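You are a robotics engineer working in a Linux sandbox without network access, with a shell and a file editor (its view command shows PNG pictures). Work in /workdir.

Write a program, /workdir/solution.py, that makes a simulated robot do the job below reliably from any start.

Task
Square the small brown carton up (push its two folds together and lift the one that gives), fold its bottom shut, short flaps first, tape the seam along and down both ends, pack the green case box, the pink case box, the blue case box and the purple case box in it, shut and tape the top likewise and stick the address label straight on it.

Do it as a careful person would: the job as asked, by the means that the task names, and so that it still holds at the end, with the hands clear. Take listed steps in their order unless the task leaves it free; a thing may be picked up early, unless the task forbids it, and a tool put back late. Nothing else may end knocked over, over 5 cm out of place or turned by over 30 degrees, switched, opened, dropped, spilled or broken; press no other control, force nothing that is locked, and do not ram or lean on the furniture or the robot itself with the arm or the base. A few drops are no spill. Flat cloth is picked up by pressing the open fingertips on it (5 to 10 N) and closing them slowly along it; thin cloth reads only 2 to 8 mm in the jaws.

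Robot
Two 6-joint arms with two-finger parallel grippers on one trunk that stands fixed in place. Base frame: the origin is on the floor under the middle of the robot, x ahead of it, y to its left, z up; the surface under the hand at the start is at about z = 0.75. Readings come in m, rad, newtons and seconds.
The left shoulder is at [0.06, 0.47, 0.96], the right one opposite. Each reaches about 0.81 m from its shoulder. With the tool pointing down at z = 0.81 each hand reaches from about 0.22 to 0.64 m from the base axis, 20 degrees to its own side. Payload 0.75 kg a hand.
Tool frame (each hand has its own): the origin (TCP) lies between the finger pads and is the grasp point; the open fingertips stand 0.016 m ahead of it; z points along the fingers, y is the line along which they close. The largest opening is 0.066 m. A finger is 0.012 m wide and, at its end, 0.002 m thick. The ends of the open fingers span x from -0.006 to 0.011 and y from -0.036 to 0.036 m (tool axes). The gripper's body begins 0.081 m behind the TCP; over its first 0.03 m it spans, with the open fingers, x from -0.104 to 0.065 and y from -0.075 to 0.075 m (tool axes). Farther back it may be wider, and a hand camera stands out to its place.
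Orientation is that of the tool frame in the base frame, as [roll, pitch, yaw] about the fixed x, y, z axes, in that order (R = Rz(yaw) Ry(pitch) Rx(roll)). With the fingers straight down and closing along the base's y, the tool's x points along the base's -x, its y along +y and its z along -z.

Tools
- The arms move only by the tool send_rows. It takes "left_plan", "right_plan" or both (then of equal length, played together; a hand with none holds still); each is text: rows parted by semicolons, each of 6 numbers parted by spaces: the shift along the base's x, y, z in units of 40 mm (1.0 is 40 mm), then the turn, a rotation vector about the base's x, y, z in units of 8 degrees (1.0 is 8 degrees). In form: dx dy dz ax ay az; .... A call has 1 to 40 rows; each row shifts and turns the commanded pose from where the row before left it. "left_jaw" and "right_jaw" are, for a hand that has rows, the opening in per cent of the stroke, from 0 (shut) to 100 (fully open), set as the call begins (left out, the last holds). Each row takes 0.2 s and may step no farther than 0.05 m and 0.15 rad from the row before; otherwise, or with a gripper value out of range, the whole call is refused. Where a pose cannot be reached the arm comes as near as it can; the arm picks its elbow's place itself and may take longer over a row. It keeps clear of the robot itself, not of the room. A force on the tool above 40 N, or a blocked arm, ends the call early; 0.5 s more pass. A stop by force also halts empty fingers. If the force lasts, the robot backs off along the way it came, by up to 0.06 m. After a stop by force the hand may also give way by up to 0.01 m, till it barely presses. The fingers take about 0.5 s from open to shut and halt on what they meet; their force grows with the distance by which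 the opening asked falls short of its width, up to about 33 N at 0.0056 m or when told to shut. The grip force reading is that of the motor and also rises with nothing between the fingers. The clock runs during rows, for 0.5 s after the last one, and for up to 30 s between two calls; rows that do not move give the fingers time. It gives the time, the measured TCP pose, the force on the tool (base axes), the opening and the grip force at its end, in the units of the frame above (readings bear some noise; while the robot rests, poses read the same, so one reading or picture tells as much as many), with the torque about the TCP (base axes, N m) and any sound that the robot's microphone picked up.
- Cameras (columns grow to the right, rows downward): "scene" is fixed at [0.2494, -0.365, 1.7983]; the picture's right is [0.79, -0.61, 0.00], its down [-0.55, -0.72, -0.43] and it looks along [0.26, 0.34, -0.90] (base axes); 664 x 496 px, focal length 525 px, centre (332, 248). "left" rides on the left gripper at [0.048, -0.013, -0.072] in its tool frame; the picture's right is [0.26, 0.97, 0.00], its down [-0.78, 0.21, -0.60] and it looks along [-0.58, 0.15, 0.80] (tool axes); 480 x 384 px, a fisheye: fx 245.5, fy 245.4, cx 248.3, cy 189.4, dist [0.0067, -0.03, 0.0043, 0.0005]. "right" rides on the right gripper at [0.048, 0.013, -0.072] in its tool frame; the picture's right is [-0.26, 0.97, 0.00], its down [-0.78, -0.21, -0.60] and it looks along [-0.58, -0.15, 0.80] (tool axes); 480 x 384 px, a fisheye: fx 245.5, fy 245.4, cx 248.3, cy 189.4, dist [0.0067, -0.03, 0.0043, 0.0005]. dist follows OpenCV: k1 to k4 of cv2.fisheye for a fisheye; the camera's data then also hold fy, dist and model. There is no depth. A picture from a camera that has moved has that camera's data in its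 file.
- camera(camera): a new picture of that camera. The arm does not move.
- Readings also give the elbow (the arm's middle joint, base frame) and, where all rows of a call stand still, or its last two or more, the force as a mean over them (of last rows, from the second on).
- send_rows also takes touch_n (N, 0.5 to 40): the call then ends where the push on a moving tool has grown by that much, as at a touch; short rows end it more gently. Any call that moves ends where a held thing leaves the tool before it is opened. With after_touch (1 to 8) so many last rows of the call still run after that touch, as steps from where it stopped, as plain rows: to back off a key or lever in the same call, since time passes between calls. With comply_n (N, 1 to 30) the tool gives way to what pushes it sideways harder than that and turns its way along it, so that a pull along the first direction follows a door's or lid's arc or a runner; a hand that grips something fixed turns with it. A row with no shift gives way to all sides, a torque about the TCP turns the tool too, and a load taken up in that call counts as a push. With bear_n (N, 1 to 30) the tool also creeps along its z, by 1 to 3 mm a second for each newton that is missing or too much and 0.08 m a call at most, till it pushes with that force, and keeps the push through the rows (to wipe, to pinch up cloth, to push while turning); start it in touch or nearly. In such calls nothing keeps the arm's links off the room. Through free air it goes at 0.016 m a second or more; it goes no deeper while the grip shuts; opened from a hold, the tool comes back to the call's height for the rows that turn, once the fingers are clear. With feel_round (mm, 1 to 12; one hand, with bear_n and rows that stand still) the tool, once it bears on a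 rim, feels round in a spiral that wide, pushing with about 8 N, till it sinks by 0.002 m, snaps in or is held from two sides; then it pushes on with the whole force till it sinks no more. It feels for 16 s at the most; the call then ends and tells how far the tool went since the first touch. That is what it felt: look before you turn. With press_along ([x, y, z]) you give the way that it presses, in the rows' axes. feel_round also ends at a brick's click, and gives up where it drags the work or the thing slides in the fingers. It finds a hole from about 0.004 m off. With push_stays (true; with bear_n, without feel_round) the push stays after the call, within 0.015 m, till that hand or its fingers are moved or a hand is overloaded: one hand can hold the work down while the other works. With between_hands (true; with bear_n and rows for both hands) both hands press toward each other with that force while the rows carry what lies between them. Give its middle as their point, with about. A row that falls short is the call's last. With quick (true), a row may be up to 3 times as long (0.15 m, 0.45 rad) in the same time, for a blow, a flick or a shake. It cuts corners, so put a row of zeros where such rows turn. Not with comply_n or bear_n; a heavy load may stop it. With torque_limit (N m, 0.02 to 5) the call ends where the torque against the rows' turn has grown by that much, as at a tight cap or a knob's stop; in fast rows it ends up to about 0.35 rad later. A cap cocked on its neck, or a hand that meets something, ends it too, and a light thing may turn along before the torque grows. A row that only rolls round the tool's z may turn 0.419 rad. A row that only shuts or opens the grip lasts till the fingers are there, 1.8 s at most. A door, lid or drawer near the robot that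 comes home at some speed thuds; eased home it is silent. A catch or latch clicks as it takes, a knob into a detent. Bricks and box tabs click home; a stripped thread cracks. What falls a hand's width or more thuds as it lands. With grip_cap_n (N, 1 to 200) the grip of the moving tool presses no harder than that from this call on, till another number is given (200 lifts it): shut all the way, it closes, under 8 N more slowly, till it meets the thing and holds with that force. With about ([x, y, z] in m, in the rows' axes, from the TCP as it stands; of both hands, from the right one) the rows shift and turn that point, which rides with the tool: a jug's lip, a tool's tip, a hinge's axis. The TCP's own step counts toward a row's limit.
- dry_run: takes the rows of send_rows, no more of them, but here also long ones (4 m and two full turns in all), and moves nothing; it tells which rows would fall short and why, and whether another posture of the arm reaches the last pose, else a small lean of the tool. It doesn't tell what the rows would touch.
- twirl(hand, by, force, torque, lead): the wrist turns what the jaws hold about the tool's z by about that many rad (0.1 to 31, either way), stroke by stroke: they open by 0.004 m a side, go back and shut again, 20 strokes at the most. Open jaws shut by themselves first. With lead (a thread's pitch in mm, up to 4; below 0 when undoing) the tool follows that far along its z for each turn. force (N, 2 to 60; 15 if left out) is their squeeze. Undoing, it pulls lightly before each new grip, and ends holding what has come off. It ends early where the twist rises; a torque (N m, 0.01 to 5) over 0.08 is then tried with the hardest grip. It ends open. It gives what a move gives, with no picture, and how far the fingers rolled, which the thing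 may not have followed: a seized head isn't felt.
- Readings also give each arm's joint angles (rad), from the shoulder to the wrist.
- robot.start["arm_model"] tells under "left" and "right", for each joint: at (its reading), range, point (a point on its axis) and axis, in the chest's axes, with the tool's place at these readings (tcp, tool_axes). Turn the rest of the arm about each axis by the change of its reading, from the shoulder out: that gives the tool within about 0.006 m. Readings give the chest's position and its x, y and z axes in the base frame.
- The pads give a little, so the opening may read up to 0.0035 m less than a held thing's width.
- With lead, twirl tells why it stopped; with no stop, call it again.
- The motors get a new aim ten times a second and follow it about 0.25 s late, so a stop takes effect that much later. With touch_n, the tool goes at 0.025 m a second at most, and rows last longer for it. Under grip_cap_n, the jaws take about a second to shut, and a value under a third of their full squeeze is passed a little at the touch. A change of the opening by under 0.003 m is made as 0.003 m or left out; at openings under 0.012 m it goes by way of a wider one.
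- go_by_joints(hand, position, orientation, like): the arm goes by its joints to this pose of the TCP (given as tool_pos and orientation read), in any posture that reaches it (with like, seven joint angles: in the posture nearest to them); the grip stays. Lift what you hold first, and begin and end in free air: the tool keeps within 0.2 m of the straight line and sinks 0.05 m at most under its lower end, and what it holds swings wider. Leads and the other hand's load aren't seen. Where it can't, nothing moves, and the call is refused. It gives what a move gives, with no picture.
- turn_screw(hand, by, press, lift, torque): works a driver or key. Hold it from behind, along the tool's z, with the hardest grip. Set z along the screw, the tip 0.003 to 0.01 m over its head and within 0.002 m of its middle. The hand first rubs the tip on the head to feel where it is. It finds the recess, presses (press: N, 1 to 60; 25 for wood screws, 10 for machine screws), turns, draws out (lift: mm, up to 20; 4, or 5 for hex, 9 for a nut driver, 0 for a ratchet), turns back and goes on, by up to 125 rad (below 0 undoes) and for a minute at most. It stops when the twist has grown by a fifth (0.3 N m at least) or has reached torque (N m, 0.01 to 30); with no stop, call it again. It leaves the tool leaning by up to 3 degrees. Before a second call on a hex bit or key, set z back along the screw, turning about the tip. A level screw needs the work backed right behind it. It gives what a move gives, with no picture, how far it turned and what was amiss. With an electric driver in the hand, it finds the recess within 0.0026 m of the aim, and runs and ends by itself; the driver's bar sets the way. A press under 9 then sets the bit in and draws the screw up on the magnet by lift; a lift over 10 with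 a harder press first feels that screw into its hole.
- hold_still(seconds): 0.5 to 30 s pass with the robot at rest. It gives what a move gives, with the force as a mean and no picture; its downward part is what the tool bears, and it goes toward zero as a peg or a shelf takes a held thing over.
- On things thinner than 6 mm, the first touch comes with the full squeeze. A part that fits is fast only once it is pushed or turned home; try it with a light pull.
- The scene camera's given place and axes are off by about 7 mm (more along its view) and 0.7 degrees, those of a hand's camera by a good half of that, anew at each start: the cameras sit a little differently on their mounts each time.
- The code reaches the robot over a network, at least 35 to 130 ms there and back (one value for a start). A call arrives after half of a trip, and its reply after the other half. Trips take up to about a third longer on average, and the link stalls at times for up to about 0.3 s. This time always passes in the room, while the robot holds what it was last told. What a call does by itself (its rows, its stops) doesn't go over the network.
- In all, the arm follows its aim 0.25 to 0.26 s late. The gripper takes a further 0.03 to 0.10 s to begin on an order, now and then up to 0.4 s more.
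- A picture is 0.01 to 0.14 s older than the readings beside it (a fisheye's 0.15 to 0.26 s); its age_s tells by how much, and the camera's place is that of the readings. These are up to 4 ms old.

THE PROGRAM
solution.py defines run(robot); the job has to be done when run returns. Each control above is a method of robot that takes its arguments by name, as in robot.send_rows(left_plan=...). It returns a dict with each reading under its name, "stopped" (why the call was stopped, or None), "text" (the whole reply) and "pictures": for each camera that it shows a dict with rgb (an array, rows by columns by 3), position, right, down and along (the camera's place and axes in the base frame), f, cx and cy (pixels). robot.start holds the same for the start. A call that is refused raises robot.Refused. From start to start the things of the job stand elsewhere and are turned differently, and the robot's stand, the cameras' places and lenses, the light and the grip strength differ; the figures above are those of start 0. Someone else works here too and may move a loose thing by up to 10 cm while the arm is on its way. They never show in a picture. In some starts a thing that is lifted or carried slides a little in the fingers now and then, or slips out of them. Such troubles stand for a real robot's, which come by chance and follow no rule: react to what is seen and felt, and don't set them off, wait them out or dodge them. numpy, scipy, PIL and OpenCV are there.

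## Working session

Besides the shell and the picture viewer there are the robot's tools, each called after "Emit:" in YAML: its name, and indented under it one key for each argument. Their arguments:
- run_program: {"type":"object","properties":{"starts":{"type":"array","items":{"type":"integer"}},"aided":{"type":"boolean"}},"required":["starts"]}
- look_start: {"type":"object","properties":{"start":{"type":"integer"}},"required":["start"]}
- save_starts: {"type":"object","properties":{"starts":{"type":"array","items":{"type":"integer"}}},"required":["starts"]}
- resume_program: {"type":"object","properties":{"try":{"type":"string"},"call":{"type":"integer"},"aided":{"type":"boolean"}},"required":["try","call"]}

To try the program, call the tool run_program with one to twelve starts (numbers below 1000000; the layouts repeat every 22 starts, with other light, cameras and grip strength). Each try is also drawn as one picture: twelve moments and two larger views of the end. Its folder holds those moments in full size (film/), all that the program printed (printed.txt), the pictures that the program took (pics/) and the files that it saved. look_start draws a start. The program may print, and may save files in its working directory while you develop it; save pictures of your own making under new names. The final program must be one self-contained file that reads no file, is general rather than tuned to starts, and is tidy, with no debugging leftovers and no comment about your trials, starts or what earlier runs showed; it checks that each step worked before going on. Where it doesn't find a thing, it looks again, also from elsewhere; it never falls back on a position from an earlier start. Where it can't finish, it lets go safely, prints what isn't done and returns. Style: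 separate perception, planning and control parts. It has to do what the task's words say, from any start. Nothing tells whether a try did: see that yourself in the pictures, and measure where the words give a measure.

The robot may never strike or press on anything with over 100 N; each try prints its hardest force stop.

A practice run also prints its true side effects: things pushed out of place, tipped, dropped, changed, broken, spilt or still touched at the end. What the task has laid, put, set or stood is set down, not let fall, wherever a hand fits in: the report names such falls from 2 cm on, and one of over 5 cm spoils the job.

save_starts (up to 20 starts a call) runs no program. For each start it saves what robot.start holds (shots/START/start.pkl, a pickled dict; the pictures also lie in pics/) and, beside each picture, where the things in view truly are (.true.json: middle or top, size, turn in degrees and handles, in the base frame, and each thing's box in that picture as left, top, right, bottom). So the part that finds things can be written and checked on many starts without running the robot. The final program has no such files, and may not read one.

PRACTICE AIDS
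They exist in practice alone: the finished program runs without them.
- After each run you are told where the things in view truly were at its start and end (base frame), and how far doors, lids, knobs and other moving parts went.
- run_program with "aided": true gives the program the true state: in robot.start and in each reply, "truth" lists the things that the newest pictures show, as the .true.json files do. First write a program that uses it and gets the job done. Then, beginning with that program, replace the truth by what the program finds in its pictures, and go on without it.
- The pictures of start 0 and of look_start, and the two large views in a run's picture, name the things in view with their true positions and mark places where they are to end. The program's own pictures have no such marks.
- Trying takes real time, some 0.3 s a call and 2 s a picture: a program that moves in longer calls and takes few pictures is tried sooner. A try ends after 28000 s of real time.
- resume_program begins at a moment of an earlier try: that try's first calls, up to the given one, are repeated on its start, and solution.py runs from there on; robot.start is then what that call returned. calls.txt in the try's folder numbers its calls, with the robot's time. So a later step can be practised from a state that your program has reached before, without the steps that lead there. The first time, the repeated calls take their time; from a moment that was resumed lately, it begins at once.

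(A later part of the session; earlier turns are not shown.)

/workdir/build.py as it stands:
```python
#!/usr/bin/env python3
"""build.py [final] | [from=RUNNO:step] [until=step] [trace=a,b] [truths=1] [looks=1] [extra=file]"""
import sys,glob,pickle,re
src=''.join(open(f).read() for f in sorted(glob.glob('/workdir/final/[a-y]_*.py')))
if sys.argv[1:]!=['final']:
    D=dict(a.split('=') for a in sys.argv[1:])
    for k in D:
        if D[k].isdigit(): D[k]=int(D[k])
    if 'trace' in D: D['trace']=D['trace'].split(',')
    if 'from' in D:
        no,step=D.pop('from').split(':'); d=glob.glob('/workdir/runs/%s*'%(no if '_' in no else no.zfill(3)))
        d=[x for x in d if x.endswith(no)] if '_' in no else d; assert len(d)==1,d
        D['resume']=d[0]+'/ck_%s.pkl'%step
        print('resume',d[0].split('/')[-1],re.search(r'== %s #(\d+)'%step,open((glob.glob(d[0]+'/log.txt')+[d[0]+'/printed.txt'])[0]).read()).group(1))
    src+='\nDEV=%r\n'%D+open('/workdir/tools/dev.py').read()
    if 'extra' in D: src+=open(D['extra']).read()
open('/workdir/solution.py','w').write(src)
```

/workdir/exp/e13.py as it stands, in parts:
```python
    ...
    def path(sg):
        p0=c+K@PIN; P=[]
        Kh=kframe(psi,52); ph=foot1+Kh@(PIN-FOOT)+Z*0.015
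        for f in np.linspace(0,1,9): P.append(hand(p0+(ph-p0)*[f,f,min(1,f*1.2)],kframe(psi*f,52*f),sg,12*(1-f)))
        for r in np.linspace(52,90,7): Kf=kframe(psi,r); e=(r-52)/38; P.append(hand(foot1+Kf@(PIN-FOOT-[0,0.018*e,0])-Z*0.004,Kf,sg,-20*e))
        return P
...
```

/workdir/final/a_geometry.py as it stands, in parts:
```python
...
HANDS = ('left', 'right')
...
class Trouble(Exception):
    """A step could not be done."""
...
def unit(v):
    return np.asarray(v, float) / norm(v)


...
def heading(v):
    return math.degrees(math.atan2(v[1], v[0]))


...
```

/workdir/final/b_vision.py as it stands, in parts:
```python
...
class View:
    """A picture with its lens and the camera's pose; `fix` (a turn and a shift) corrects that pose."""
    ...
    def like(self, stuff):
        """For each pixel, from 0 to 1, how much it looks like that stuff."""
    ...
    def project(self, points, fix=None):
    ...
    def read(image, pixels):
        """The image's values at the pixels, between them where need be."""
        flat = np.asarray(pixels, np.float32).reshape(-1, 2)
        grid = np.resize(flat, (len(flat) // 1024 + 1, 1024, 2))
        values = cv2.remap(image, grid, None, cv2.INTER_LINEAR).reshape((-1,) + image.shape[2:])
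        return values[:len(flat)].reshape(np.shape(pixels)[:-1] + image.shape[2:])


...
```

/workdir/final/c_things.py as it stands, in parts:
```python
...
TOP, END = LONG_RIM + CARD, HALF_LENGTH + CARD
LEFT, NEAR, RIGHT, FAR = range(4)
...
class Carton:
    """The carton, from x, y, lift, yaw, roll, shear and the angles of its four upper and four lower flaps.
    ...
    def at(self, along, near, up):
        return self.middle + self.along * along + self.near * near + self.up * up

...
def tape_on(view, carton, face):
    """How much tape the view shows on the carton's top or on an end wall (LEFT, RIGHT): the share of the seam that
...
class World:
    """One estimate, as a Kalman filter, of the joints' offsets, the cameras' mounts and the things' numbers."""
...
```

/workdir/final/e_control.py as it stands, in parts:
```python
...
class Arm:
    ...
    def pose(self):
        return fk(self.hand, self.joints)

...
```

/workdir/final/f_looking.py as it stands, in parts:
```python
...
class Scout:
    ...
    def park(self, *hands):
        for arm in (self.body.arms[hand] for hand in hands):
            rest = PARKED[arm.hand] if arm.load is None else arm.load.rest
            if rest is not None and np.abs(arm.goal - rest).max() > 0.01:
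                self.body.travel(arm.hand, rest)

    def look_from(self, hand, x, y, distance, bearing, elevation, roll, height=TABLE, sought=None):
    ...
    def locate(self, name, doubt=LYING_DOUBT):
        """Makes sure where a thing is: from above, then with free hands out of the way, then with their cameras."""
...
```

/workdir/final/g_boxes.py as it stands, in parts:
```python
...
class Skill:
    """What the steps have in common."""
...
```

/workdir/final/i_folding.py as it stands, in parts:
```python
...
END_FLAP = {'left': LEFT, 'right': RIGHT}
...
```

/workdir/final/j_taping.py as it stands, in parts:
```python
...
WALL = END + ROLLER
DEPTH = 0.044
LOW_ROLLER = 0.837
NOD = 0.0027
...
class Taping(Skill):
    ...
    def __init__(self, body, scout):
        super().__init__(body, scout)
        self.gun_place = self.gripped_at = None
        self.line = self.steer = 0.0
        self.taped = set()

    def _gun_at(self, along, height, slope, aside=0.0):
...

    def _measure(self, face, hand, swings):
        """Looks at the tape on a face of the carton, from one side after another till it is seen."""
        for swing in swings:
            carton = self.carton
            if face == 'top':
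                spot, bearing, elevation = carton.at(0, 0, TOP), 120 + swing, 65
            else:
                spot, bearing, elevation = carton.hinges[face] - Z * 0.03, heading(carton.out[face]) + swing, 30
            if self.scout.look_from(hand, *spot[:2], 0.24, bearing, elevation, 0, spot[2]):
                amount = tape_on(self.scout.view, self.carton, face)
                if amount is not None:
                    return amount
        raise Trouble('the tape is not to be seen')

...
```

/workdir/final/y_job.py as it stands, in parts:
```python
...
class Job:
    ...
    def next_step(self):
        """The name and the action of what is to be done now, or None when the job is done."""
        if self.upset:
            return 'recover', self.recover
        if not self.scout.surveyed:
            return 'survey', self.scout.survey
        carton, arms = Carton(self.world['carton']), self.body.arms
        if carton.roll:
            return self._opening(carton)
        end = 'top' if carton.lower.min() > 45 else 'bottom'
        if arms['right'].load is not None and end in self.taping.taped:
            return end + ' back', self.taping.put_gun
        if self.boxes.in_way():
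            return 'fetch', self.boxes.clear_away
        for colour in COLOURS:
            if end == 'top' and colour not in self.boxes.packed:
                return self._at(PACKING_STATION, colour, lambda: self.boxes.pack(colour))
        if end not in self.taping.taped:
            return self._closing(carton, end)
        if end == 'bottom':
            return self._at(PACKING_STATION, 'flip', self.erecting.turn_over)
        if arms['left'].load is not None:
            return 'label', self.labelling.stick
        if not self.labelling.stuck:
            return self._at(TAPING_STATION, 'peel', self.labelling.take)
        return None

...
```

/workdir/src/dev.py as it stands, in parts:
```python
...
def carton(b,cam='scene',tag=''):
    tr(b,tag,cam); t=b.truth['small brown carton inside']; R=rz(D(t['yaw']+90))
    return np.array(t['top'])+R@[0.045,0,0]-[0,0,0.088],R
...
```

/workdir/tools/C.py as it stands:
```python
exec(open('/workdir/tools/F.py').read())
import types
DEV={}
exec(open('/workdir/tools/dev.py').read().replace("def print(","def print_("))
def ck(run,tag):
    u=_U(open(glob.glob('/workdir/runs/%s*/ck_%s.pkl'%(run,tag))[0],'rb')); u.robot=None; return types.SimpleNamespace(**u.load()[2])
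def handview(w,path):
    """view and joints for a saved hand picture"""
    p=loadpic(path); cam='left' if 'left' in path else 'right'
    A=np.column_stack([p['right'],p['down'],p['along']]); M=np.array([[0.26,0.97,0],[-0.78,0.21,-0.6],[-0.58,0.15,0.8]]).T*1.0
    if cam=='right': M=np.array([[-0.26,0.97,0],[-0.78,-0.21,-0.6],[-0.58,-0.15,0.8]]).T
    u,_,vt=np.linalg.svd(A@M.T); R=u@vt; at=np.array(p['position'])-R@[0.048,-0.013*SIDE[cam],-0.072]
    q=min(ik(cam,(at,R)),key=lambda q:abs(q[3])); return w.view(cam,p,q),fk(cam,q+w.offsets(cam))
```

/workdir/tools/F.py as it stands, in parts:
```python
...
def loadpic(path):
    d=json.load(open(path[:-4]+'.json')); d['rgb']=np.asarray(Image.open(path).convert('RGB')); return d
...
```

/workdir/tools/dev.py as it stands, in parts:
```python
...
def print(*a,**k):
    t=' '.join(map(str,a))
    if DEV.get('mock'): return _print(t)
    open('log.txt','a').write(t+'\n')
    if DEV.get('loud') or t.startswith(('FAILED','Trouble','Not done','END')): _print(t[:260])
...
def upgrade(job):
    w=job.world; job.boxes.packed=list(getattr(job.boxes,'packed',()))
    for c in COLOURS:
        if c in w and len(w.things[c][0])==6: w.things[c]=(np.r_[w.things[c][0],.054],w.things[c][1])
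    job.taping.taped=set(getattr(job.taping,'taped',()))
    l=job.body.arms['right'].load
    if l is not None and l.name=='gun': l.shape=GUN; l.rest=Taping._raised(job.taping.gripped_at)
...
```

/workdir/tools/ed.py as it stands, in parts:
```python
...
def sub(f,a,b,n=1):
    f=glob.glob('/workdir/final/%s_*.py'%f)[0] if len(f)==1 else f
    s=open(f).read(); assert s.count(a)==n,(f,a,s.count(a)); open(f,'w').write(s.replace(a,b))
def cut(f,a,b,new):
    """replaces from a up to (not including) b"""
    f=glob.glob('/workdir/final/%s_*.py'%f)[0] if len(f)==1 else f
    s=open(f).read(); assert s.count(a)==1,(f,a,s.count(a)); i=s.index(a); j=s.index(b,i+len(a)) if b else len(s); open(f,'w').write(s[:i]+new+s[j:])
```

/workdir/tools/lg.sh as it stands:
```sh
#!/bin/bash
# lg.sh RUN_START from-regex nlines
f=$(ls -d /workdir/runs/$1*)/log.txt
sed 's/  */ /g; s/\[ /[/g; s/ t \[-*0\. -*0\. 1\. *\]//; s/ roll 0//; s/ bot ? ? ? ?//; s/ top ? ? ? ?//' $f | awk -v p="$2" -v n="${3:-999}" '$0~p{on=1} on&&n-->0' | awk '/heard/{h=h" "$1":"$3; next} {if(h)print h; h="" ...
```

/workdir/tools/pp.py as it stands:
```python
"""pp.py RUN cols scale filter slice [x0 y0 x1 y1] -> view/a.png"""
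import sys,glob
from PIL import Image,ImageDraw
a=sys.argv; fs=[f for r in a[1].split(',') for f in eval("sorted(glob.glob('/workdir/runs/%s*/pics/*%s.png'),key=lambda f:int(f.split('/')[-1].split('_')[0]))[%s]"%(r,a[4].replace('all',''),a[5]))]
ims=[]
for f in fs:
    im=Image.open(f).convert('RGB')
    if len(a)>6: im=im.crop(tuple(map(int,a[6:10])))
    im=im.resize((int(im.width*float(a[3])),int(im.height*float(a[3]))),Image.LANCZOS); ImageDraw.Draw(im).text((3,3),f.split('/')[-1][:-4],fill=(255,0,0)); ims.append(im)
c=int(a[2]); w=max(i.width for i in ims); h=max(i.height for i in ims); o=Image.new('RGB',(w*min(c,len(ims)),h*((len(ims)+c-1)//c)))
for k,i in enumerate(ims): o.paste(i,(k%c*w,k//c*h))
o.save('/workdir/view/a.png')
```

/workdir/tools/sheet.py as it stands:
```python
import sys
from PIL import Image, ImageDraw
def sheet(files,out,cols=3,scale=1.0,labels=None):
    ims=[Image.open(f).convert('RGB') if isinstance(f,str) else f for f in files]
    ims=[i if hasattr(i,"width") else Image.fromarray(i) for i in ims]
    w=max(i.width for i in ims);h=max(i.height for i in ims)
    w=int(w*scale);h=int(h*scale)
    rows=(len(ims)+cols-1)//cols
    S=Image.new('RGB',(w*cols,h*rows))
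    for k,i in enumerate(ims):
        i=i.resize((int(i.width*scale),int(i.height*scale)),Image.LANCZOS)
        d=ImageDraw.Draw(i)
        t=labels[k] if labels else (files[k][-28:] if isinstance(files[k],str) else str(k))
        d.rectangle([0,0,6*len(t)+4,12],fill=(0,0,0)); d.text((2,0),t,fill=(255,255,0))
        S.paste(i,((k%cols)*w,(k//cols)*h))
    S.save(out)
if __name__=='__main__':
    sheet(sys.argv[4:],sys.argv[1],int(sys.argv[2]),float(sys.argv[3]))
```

View /workdir/runs/092_start2/film.png

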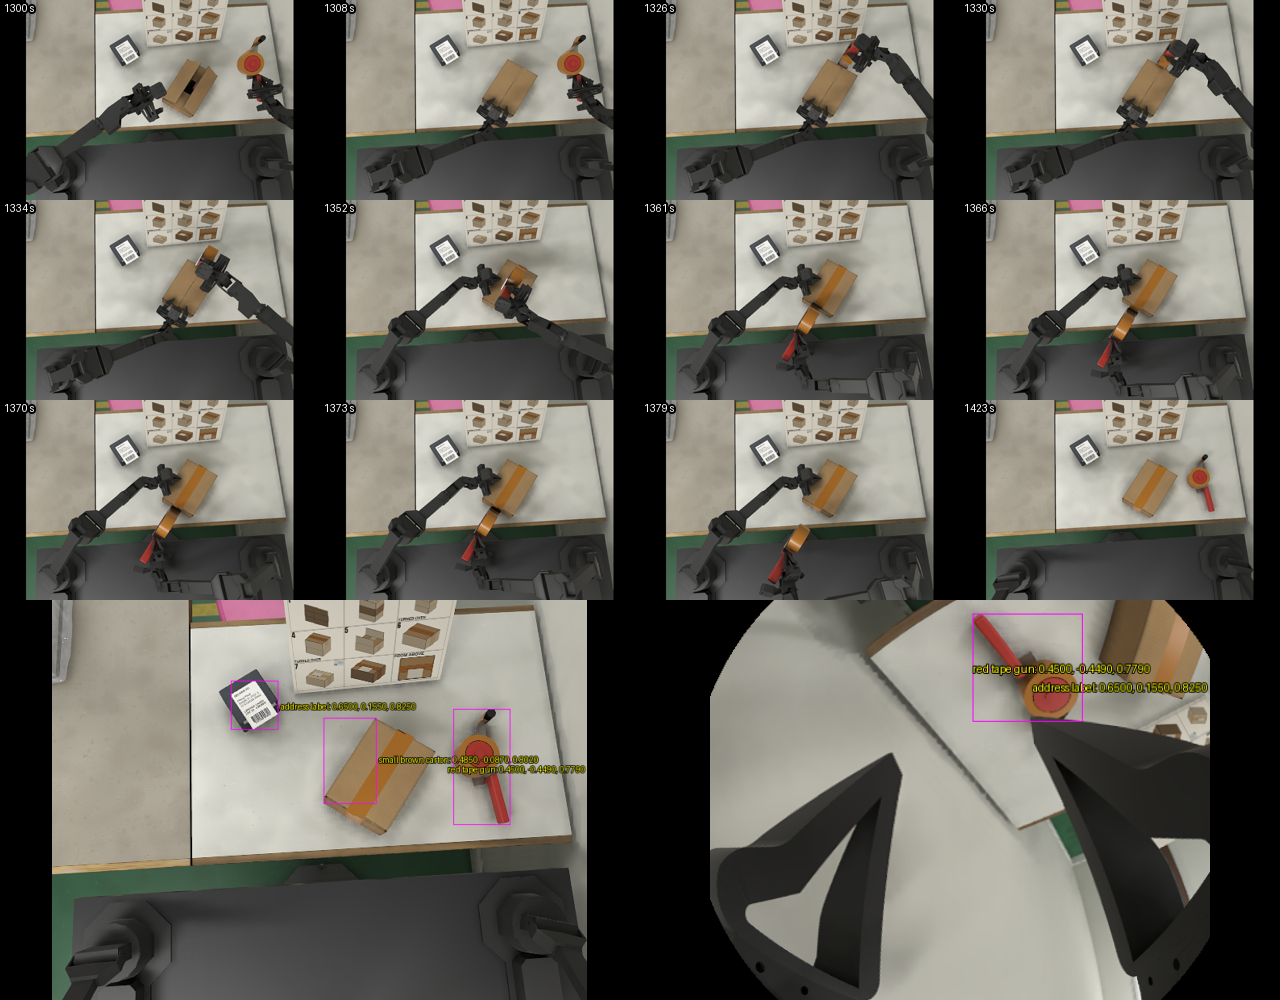

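```bash
cd /workdir && cat tools/ed.py tools/mock_hooks.py && python3 - <<'E'
import sys; sys.path.insert(0,'tools'); from ed import *
cut('j',"\n\n\n    def _measure(",None,'''
    def _measure(self, hand):
        """Looks at that hand's end of the carton, from one side after another. Gives how far the tape reaches down
        there and how much of the seam it covers."""
        face = END_FLAP[hand]
        for swing in (30, 45, 15, 0):
            spot = self.carton.hinges[face]
            if self.scout.look_from(hand, *spot[:2], 0.25, heading(self.carton.out[face]) - swing, 36, 0, spot[2]):
                amounts = [tape_on(self.scout.view, self.carton, part) for part in (face, 'top')]
                if None not in amounts:
                    return amounts
        raise Trouble('the tape is not to be seen')

    def inspect(self, end):
        """Makes sure that the gun lies in its place, and looks the strip over; where it falls short, another is laid."""
        self.scout.locate('gun')
        self.scout.locate('carton', self.doubt)
        depths, shares = zip(*[self._measure(hand) for hand in HANDS])
        print('tape', np.round(depths, 3), np.round(shares, 2))
        self.scout.park(*HANDS)
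        (self.sealed.add if min(depths) >= LEAST_DEPTH and max(shares) > 0.9 else self.taped.discard)(end)
''')
sub('j',"        self.taped = set()\n","        self.taped, self.sealed = set(), set()\n")
sub('j',"DEPTH = 0.044\n","DEPTH, LEAST_DEPTH = 0.044, 0.032\n")
sub('y',"        if end == 'bottom':\n","        if end not in self.taping.sealed:\n            return end + ' inspect', lambda: self.taping.inspect(end)\n        if end == 'bottom':\n")
E
sed -i "s/    job.taping.taped=set(getattr(job.taping,'taped',()))/&; job.taping.sealed=set(getattr(job.taping,'sealed',()))/" tools/dev.py
./build.py from=092_start2:top_back until=inspect
```

```text
import glob
def sub(f,a,b,n=1):
    f=glob.glob('/workdir/final/%s_*.py'%f)[0] if len(f)==1 else f
    s=open(f).read(); assert s.count(a)==n,(f,a,s.count(a)); open(f,'w').write(s.replace(a,b))
def cut(f,a,b,new):
    """replaces from a up to (not including) b"""
    f=glob.glob('/workdir/final/%s_*.py'%f)[0] if len(f)==1 else f
    s=open(f).read(); assert s.count(a)==1,(f,a,s.count(a)); i=s.index(a); j=s.index(b,i+len(a)) if b else len(s); open(f,'w').write(s[:i]+new+s[j:])

import sys
class _Mock:
    class Refused(Exception): pass
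    def __init__(s,start):
        s.start=start; s.q={h:np.delete(np.array(start[h+'_joint angles']),2) for h in HANDS}; s.cmd={h:fk(h,s.q[h]) for h in HANDS}; s.gap=dict.fromkeys(HANDS,WIDE); s.held=dict.fromkeys(HANDS,0); s.t=0; s.job=None; s.worst={}
    def reply(s):
        r={'stopped':None,'text':'','heard':'rip','time_s':s.t}
        for h in HANDS: r.update({h+'_joint angles':np.insert(s.q[h],2,0),h+'_finger_gap':s.gap[h],h+'_contact_force':[0,0,0]})
        return r
    def note(s,key,c,lim):
        if c<lim:
            f=sys._getframe(); names=[]
            while f: names.append(f); f=f.f_back
            f=[f for f in names if isinstance(f.f_locals.get('self'),(Skill,Scout))][0]
            k='%s:%d %s'%(f.f_code.co_name,f.f_lineno,key); s.worst[k]=min(s.worst.get(k,9),c)
    def send_rows(s,**a):
        rows={h:np.array([[float(x) for x in r.split()] for r in a[h+'_plan'].split(';')]) for h in HANDS if h+'_plan' in a}
        assert len({len(r) for r in rows.values()})==1; b=s.job.body; w=s.job.world
        for h in rows:
            assert np.linalg.norm(rows[h][:,:3],axis=1).max()*.04<=.05 and np.linalg.norm(rows[h][:,3:],axis=1).max()*math.radians(8)<=.15
            if h+'_jaw' in a:
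                g=a[h+'_jaw']/100*WIDE; p,R=fk(h,s.q[h])
                if g>=s.held[h]: s.held[h]=0
                if g<s.gap[h] and not s.held[h]:
                    for n,wd in [(c,.054) for c in COLOURS]+[('gun',.0216)]:
                        if n in w and g<wd<s.gap[h] and w.shape(n).distance(p[None])[0]<.021: s.held[h]=wd
                s.gap[h]=max(g,s.held[h])
        for k in range(len(rows[h])):
            for h in rows:
                r=rows[h][k]; s.cmd[h]=(s.cmd[h][0]+r[:3]*.04,turn(r[3:]*math.radians(8))@s.cmd[h][1]); q=nearest(h,s.cmd[h],s.q[h])
                assert q is not None and np.abs(q-s.q[h]).max()<1,'jump %s %s'%(s.q[h],q)
                s.q[h]=q
            s.t+=.2
            if k%2==0:
                for h in rows:
                    balls=arm_balls(h,s.q[h],b.arms[h].balls(s.gap[h])); o=OTHER[h]
                    s.note(h[0]+' arms',gaps(balls,arm_balls(o,s.q[o],b.arms[o].balls(s.gap[o]))).min(),.004)
                    if b.arms[h].load is not None and b.arms[h].load.name in COLOURS and (w['carton'][4] or w['carton'][10]<45): s.high=max(getattr(s,'high',0),compose(s.cmd[h],b.arms[h].load.pose)[0][2]-.769)
                    s.note(h[0]+' furniture',(FURNITURE.distance(balls[:,:3])-balls[:,3]).min(),.004)
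                    s.note(h[0]+' reach',.6-stretch(h,s.cmd[h]),.015); s.note(h[0]+' q5',abs(s.q[h][4])/1e3,.00012)
                    for n in w.things:
                        if n!='carton' and not (n in COLOURS+('gun',) and w.shape(n).distance(s.cmd[h][0][None])[0]<.03): s.note(h[0]+' '+n,(w.shape(n).distance(balls[:,:3])-balls[:,3]).min(),.002)
        s.t+=.5; return s.reply()
    def go_by_joints(s,hand,position,orientation,like):
        s.cmd[hand]=(np.array(position),Rotation.from_euler('xyz',orientation).as_matrix()); s.q[hand]=nearest(hand,s.cmd[hand],np.delete(like,2)); s.t+=1.5; return s.reply()
    def hold_still(s,seconds): s.t+=seconds; return s.reply()
def mock(start,N):
    SAG[:]=0; PLAY[:]=0; PLAY_UNDER_LOAD[:]=0; STIFFNESS[:]=1e9; m=_Mock(start)
    if 'gun' not in N: c=Carton(N['carton']); N['gun']=np.array([.62,corners(c.shape)[:,1].min()-.165,GUN_HEIGHT,5,0,0])
    def look(self,camera,sought=None):
        for n in self.lying:
            if n not in self.world: self.world.expect(n,N[n],np.ones(len(N[n])))
        return dict.fromkeys(self.world.things,True)
    Scout.look=look; World.unsure=lambda s,h:0
    init=Job.__init__
    def init2(self,robot): init(self,robot); m.job=self
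    Job.__init__=init2
    if 'mock_more' in globals(): mock_more(m)
    job=run(m)
    sys.stderr.write('%.0f '%(m.high*1e3))
    print('t%.0f n%d'%(m.t,job.body.robot.n),'; '.join('%s %.1f'%(k,v*1e3) for k,v in m.worst.items()))
def mock_more(m):
    Skill.check_load=lambda self,*a:True
    Skill.confirm=lambda self:None
resume 092_start2 784
```

Emit:
resume_program:
  try: "092_start2"
  call: 784
  aided: true

```text
start 2: the program ran to its end; ended at 1434 s after 9 calls; force stops 0; side effects: none; picture: runs/093_start2/film.png
truly, at the start (base frame, m): green case box middle [0.392, 0.154, 0.769], turned 98.0 degrees; small brown carton inside top [0.427, -0.042, 0.838], turned -107.0 degrees; pink case box middle [0.309, 0.292, 0.769], turned 46.0 degrees; blue case box middle [0.506, 0.171, 0.769], turned 63.0 degrees; purple case box middle [0.628, -0.281, 0.769], turned 67.0 degrees; address label middle [0.65, 0.155, 0.825], turned -60.0 degrees; small brown carton back bottom flap middle [0.331, -0.191, 0.762], turned to 0.0 degrees (shut 90.0, open 0.0); small brown carton front bottom flap middle [0.38, -0.028, 0.752], turned to 0.0 degrees (shut 90.0, open 0.0); small brown carton left bottom flap middle [0.394, 0.004, 0.759], turned to 0.0 degrees (shut 90.0, open 0.0); small brown carton back wall middle [0.421, -0.218, 0.762], turned to 178.0 degrees (shut 90.0, open 0.0); small brown carton left wall middle [0.48, -0.022, 0.759], turned to 2.0 degrees (shut 90.0, open 0.0); small brown carton back top flap middle [0.511, -0.245, 0.762], turned to 0.0 degrees (shut 90.0, open 0.0); small brown carton front top flap middle [0.56, -0.082, 0.752], turned to 0.0 degrees (shut 90.0, open 0.0); small brown carton left top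 flap middle [0.566, -0.048, 0.759], turned to 0.0 degrees (shut 90.0, open 0.0); label feeder middle [0.673, 0.168, 0.787], turned -60.0 degrees
truly, at the end (base frame, m): small brown carton middle [0.485, -0.087, 0.802], turned -36.0 degrees; address label middle [0.65, 0.155, 0.825], turned -60.0 degrees; small brown carton left top flap middle [0.374, -0.112, 0.849], turned to 90.0 degrees (shut 90.0, open 0.0); small brown carton right top flap middle [0.499, -0.207, 0.849], turned to 90.0 degrees (shut 90.0, open 0.0); small brown carton left wall middle [0.338, -0.088, 0.802], turned to 87.8 degrees (shut 90.0, open 0.0); small brown carton right wall middle [0.535, -0.231, 0.802], turned to 87.8 degrees (shut 90.0, open 0.0); red tape gun middle [0.453, -0.449, 0.779], turned 7.0 degrees; small brown carton back top flap middle [0.413, -0.196, 0.853], turned to 90.2 degrees (shut 90.0, open 0.0); small brown carton front top flap middle [0.459, -0.122, 0.853], turned to 90.3 degrees (shut 90.0, open 0.0); small brown carton back wall middle [0.388, -0.231, 0.802], turned to 92.2 degrees (shut 90.0, open 0.0); leaflet middle [0.812, -0.156, 0.883], turned -87.0 degrees; label feeder middle [0.673, 0.168, 0.787], turned -60.0 degrees
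truly, parts that move: small brown carton back bottom flap turns from 90 (shut) to 0 (open) degrees: 0 at the start, 0 to 90 on the way, 90 at the end; small brown carton front bottom flap turns from 90 (shut) to 0 (open) degrees: 0 at the start, 0 to 90 on the way, 90 at the end; small brown carton left bottom flap turns from 90 (shut) to 0 (open) degrees: 0 at the start, 0 to 0 on the way, 0 at the end; small brown carton back wall turns from 90 (shut) to 0 (open) degrees: 178 at the start, 92.2 to 178 on the way, 92.2 at the end; small brown carton left wall turns from 90 (shut) to 0 (open) degrees: 2 at the start, 2 to 87.8 on the way, 87.8 at the end; small brown carton back top flap turns from 90 (shut) to 0 (open) degrees: 0 at the start, 0 to 90.3 on the way, 90.2 at the end; small brown carton front top flap turns from 90 (shut) to 0 (open) degrees: 0 at the start, 0 to 90.3 on the way, 90.3 at the end; small brown carton left top flap turns from 90 (shut) to 0 (open) degrees: 0 at the start, 0 to 90 on the way, 90 at the end
Trouble at "top inspect": the tape is not to be seen
```

```bash
cd /workdir && tools/lg.sh 093 . ; ls runs/093_start2/pics; cat runs/093_start2/calls.txt | tail -10 | cut -c1-150
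```

```text
 at #792 _measure:2319 < inspect:2325 < <lambda>:2479
 #792 |L tip 291 10 952 e(2 -2 0) F(-3 4 1) g66.0 |R tip 557 -343 956 e(4 -1 3) F(-16 0 -3) g65.8
 est [431 -162 804] yaw 53.6 sh 2.4 up [90 89 90 90]
 tru [436 -159 802] yaw 54.0 th [87.8] top 90 90 90 90
Trouble at "top inspect": the tape is not to be seen
== top_inspect #793 t1434
850_scene.json
850_scene.png
851_scene.json
851_scene.png
852_scene.json
852_scene.png
855_left.json
855_left.png
858_right.json
858_right.png
859_scene.json
859_scene.png
784 1422.4 s camera
785 1422.5 s camera
786 1422.9 s camera
787 1427.0 s send_rows
788 1427.9 s send_rows
789 1428.0 s camera
790 1432.4 s send_rows
791 1433.5 s send_rows
792 1433.6 s camera
793 1433.8 s camera
```

```bash
cd /workdir && python3 tools/pp.py 093 2 1.2 all 3:5
```

```text
(no output)
```

View /workdir/view/a.png

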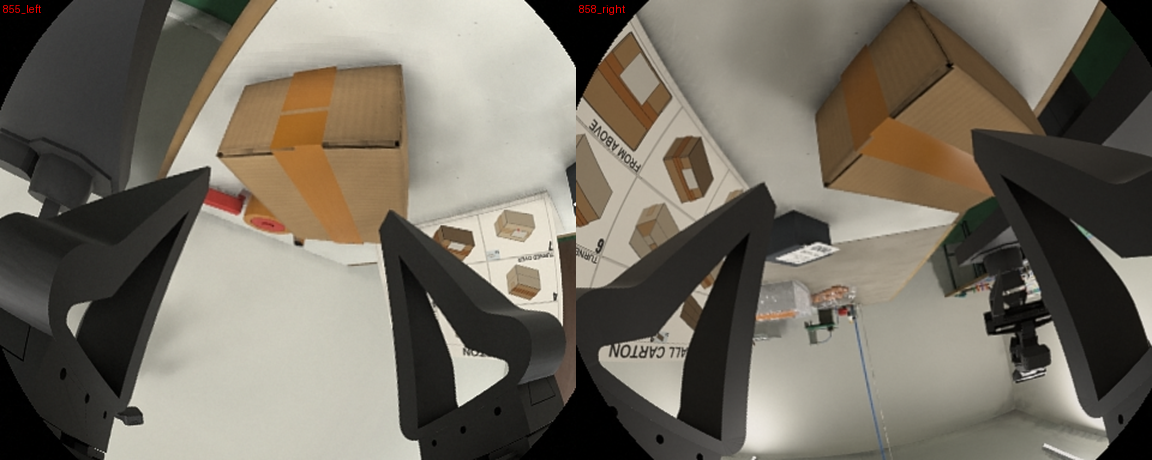

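```bash
cd /workdir && cat tools/F.py | head -60; ls runs/093_start2/look*pkl; cat > /tmp/t.py <<'E'
exec(open('/workdir/tools/C.py').read())
def lookview(run,n):
    d=glob.glob('/workdir/runs/%s*'%run)[0]; W,given,fix,cam,rd=pickle.load(open('%s/look%03d.pkl'%(d,n),'rb')); w=World(); w.__dict__=W
    return w,given,fix,cam
for n,f in ((786,'852_scene'),(789,'855_left'),(792,'858_right')):
    w,given,fix,cam=lookview('093',n); v=View(loadpic('/workdir/runs/093_start2/pics/%s.png'%f),given,w.whites[cam]); v.fix=fix; c=Carton(w['carton'])
    print(cam,[tape_on(v,c,p) for p in ('top',LEFT,RIGHT)])
    line = np.array([c.at(along, 0, TOP) for along in np.arange(-0.11, 0.111, 0.004)]); print(unit(v.pose()[0]-line.mean(0))@c.up, v.pose()[0])
    across = np.array([-0.042, 0.042, -0.016, -0.008, 0.008, 0.016])[:, None] * c.near; px=v.project(line[:,None]+across)
    print((v.read(v.like('dark'),px)<.5).all(1).mean(),(v.read(v.like('card'),px[:,:2])>.3).all(1).mean())
E
python3 /tmp/t.py
```

```text
import sys,json,pickle,glob,os,time
sys.path.insert(0,'/workdir/tools')
for f in sorted(glob.glob('/workdir/final/[a-y]_*.py')): exec(compile(open(f).read(),f,'exec'))
from PIL import Image
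from sheet import sheet
np.set_printoptions(precision=4,suppress=True,linewidth=170)
def loadpic(path):
    d=json.load(open(path[:-4]+'.json')); d['rgb']=np.asarray(Image.open(path).convert('RGB')); return d
def truth(s):
    T={}
    for k in (s%22,s%22+22,s):
      for c in ['scene','left','right']:
        f=f'/workdir/shots/{k}/pics/000_{c}.true.json'
        if os.path.exists(f):
          for t in json.load(open(f))['things']: T[t['name']]=t
    return T
def true_numbers(T):
    o={}; t=T['small brown carton inside']; c=np.array(t['top'])+rz(t['yaw']+90)@[0.045,-0.085,0]; o['carton']=np.array([c[0],c[1],0,t['yaw']+90,-90,-88]+[0]*8)
    for c in COLOURS:
        t=T.get(c+' case box')
        if t: o[c]=np.array([*t['centre'],t['yaw'],0,0,.054])
    t=T.get('address label')
    if t: o['feeder']=np.array([*(np.array(t['centre'])+rz(t['yaw']+90)@[.026,0,0])[:2],TABLE,t['yaw']+90,0,0])
    t=T.get('red tape gun')
    if t: o['gun']=np.array([*(np.array(t['centre'])+rz(t['yaw'])@[.1415,-.0505,0]),t['yaw'],0,0])
    return o
def overlay(view,shape,fix=None,scale=2,img=None,sp=0.006):
    fix=view.fix if fix is None else fix
    if img is None: img=cv2.resize(view.rgb,None,fx=scale,fy=scale,interpolation=cv2.INTER_CUBIC)
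    e=Edges(view,shape,fix,sp); uv=(view.project(e.points(shape),fix)+0.5)*scale-0.5
    for p,o in zip(uv,e.outline): cv2.circle(img,tuple(np.round(p*8).astype(int)),9,(255,0,0) if o else (0,255,255),-1,cv2.LINE_AA,3)
    return img
def whole(w): return Shape.joined([w.shape(n) for n in w.things])
def errs(w,N):
    return ' '.join('%s(%s)'%(n[:3],'-' if n not in w else '?' if n not in N else '%.0f %.0f %.1f'%(*(w[n]-N[n])[:2]*1e3,wrap(w[n][3]-N[n][3],180 if n in COLOURS else 360))) for n in BUILD)
def lookat(run,n):
    d=glob.glob('/workdir/runs/%s*'%run)[0]; W,given,fix,cam,rd=pickle.load(open('%s/look%03d.pkl'%(d,n),'rb')); w=World(); w.__dict__=W
    best=None
    for f in glob.glob(d+'/pics/*%s.json'%cam):
        k=int(os.path.basename(f)[:3]); 
        im=cv2.imread(f[:-5]+'.png'); e=np.abs(im[::4,::4].astype(int)-cv2.imread('%s/look%03d.jpg'%(d,n))[::4,::4]).mean()
        if best is None or e<best[0]: best=(e,f)
    return w,w.view(cam,loadpic(best[1][:-5]+'.png'),rd.get(cam)),rd
runs/093_start2/look785.pkl
runs/093_start2/look786.pkl
runs/093_start2/look789.pkl
runs/093_start2/look792.pkl
scene [np.float64(1.0), None, None]
0.9627963684103931 [0.221 0.006 1.818]
1.0 1.0
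left [np.float64(1.0), np.float64(0.08399999999999999), None]
0.394099362193433 [0.244 0.099 0.996]
1.0 0.9642857142857143
right [None, None, np.float64(0.08399999999999999)]
0.4428072106064027 [ 0.566 -0.422  1.003]
0.3392857142857143 0.3392857142857143
```

```bash
cd /workdir && python3 - <<'E'
import sys; sys.path.insert(0,'tools'); from ed import *
cut('j',"    def _measure(",None,'''    def _measure(self, hand):
        """Looks at that hand's end of the carton, from one side after another. Gives how far the tape reaches down
        there and how much of the seam it is seen to cover."""
        face = END_FLAP[hand]
        for roll, swing in itertools.product((0, 30, -30), (30, 15, 45)):
            spot = self.carton.hinges[face]
            if self.scout.look_from(hand, *spot[:2], 0.25, heading(self.carton.out[face]) - swing, 36, roll, spot[2]):
                depth = tape_on(self.scout.view, self.carton, face)
                if depth is not None:
                    return depth, tape_on(self.scout.view, self.carton, 'top') or 0
        raise Trouble('the tape is not to be seen')

    def inspect(self, end):
        """Makes sure that the gun lies in its place, and looks the strip over; where it falls short, another is laid."""
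        self.scout.locate('gun')
        self.scout.locate('carton', self.doubt)
        from_above = tape_on(self.scout.view, self.carton, 'top') or 0
        depths, shares = zip(*[self._measure(hand) for hand in HANDS])
        print('tape', np.round(depths, 3), np.round([from_above, *shares], 2))
        self.scout.park(*HANDS)
        (self.sealed.add if min(depths) >= LEAST_DEPTH and max(from_above, *shares) > 0.9 else self.taped.discard)(end)
''')
sub('tools/mock_hooks.py',"    Skill.confirm=lambda self:None","    Skill.confirm=lambda self:None\n    globals()['tape_on']=lambda *a:1")
E
./build.py troubles=8; python3 tools/mock2.py 0,4,7,12 2>&1 | tail
```

```text
126 128 121 126  0 (21s) tape [1 1] [1 1 1]
tape [1 1] [1 1 1] long_flaps:2097 r reach -2.4; long_flaps:2099 r reach 2.6; take:2367 l feeder -1.8; take:2370 l feeder -20.0
 7 (22s) tape [1 1] [1 1 1]
tape [1 1] [1 1 1] pack:1732 l reach 15.0
```

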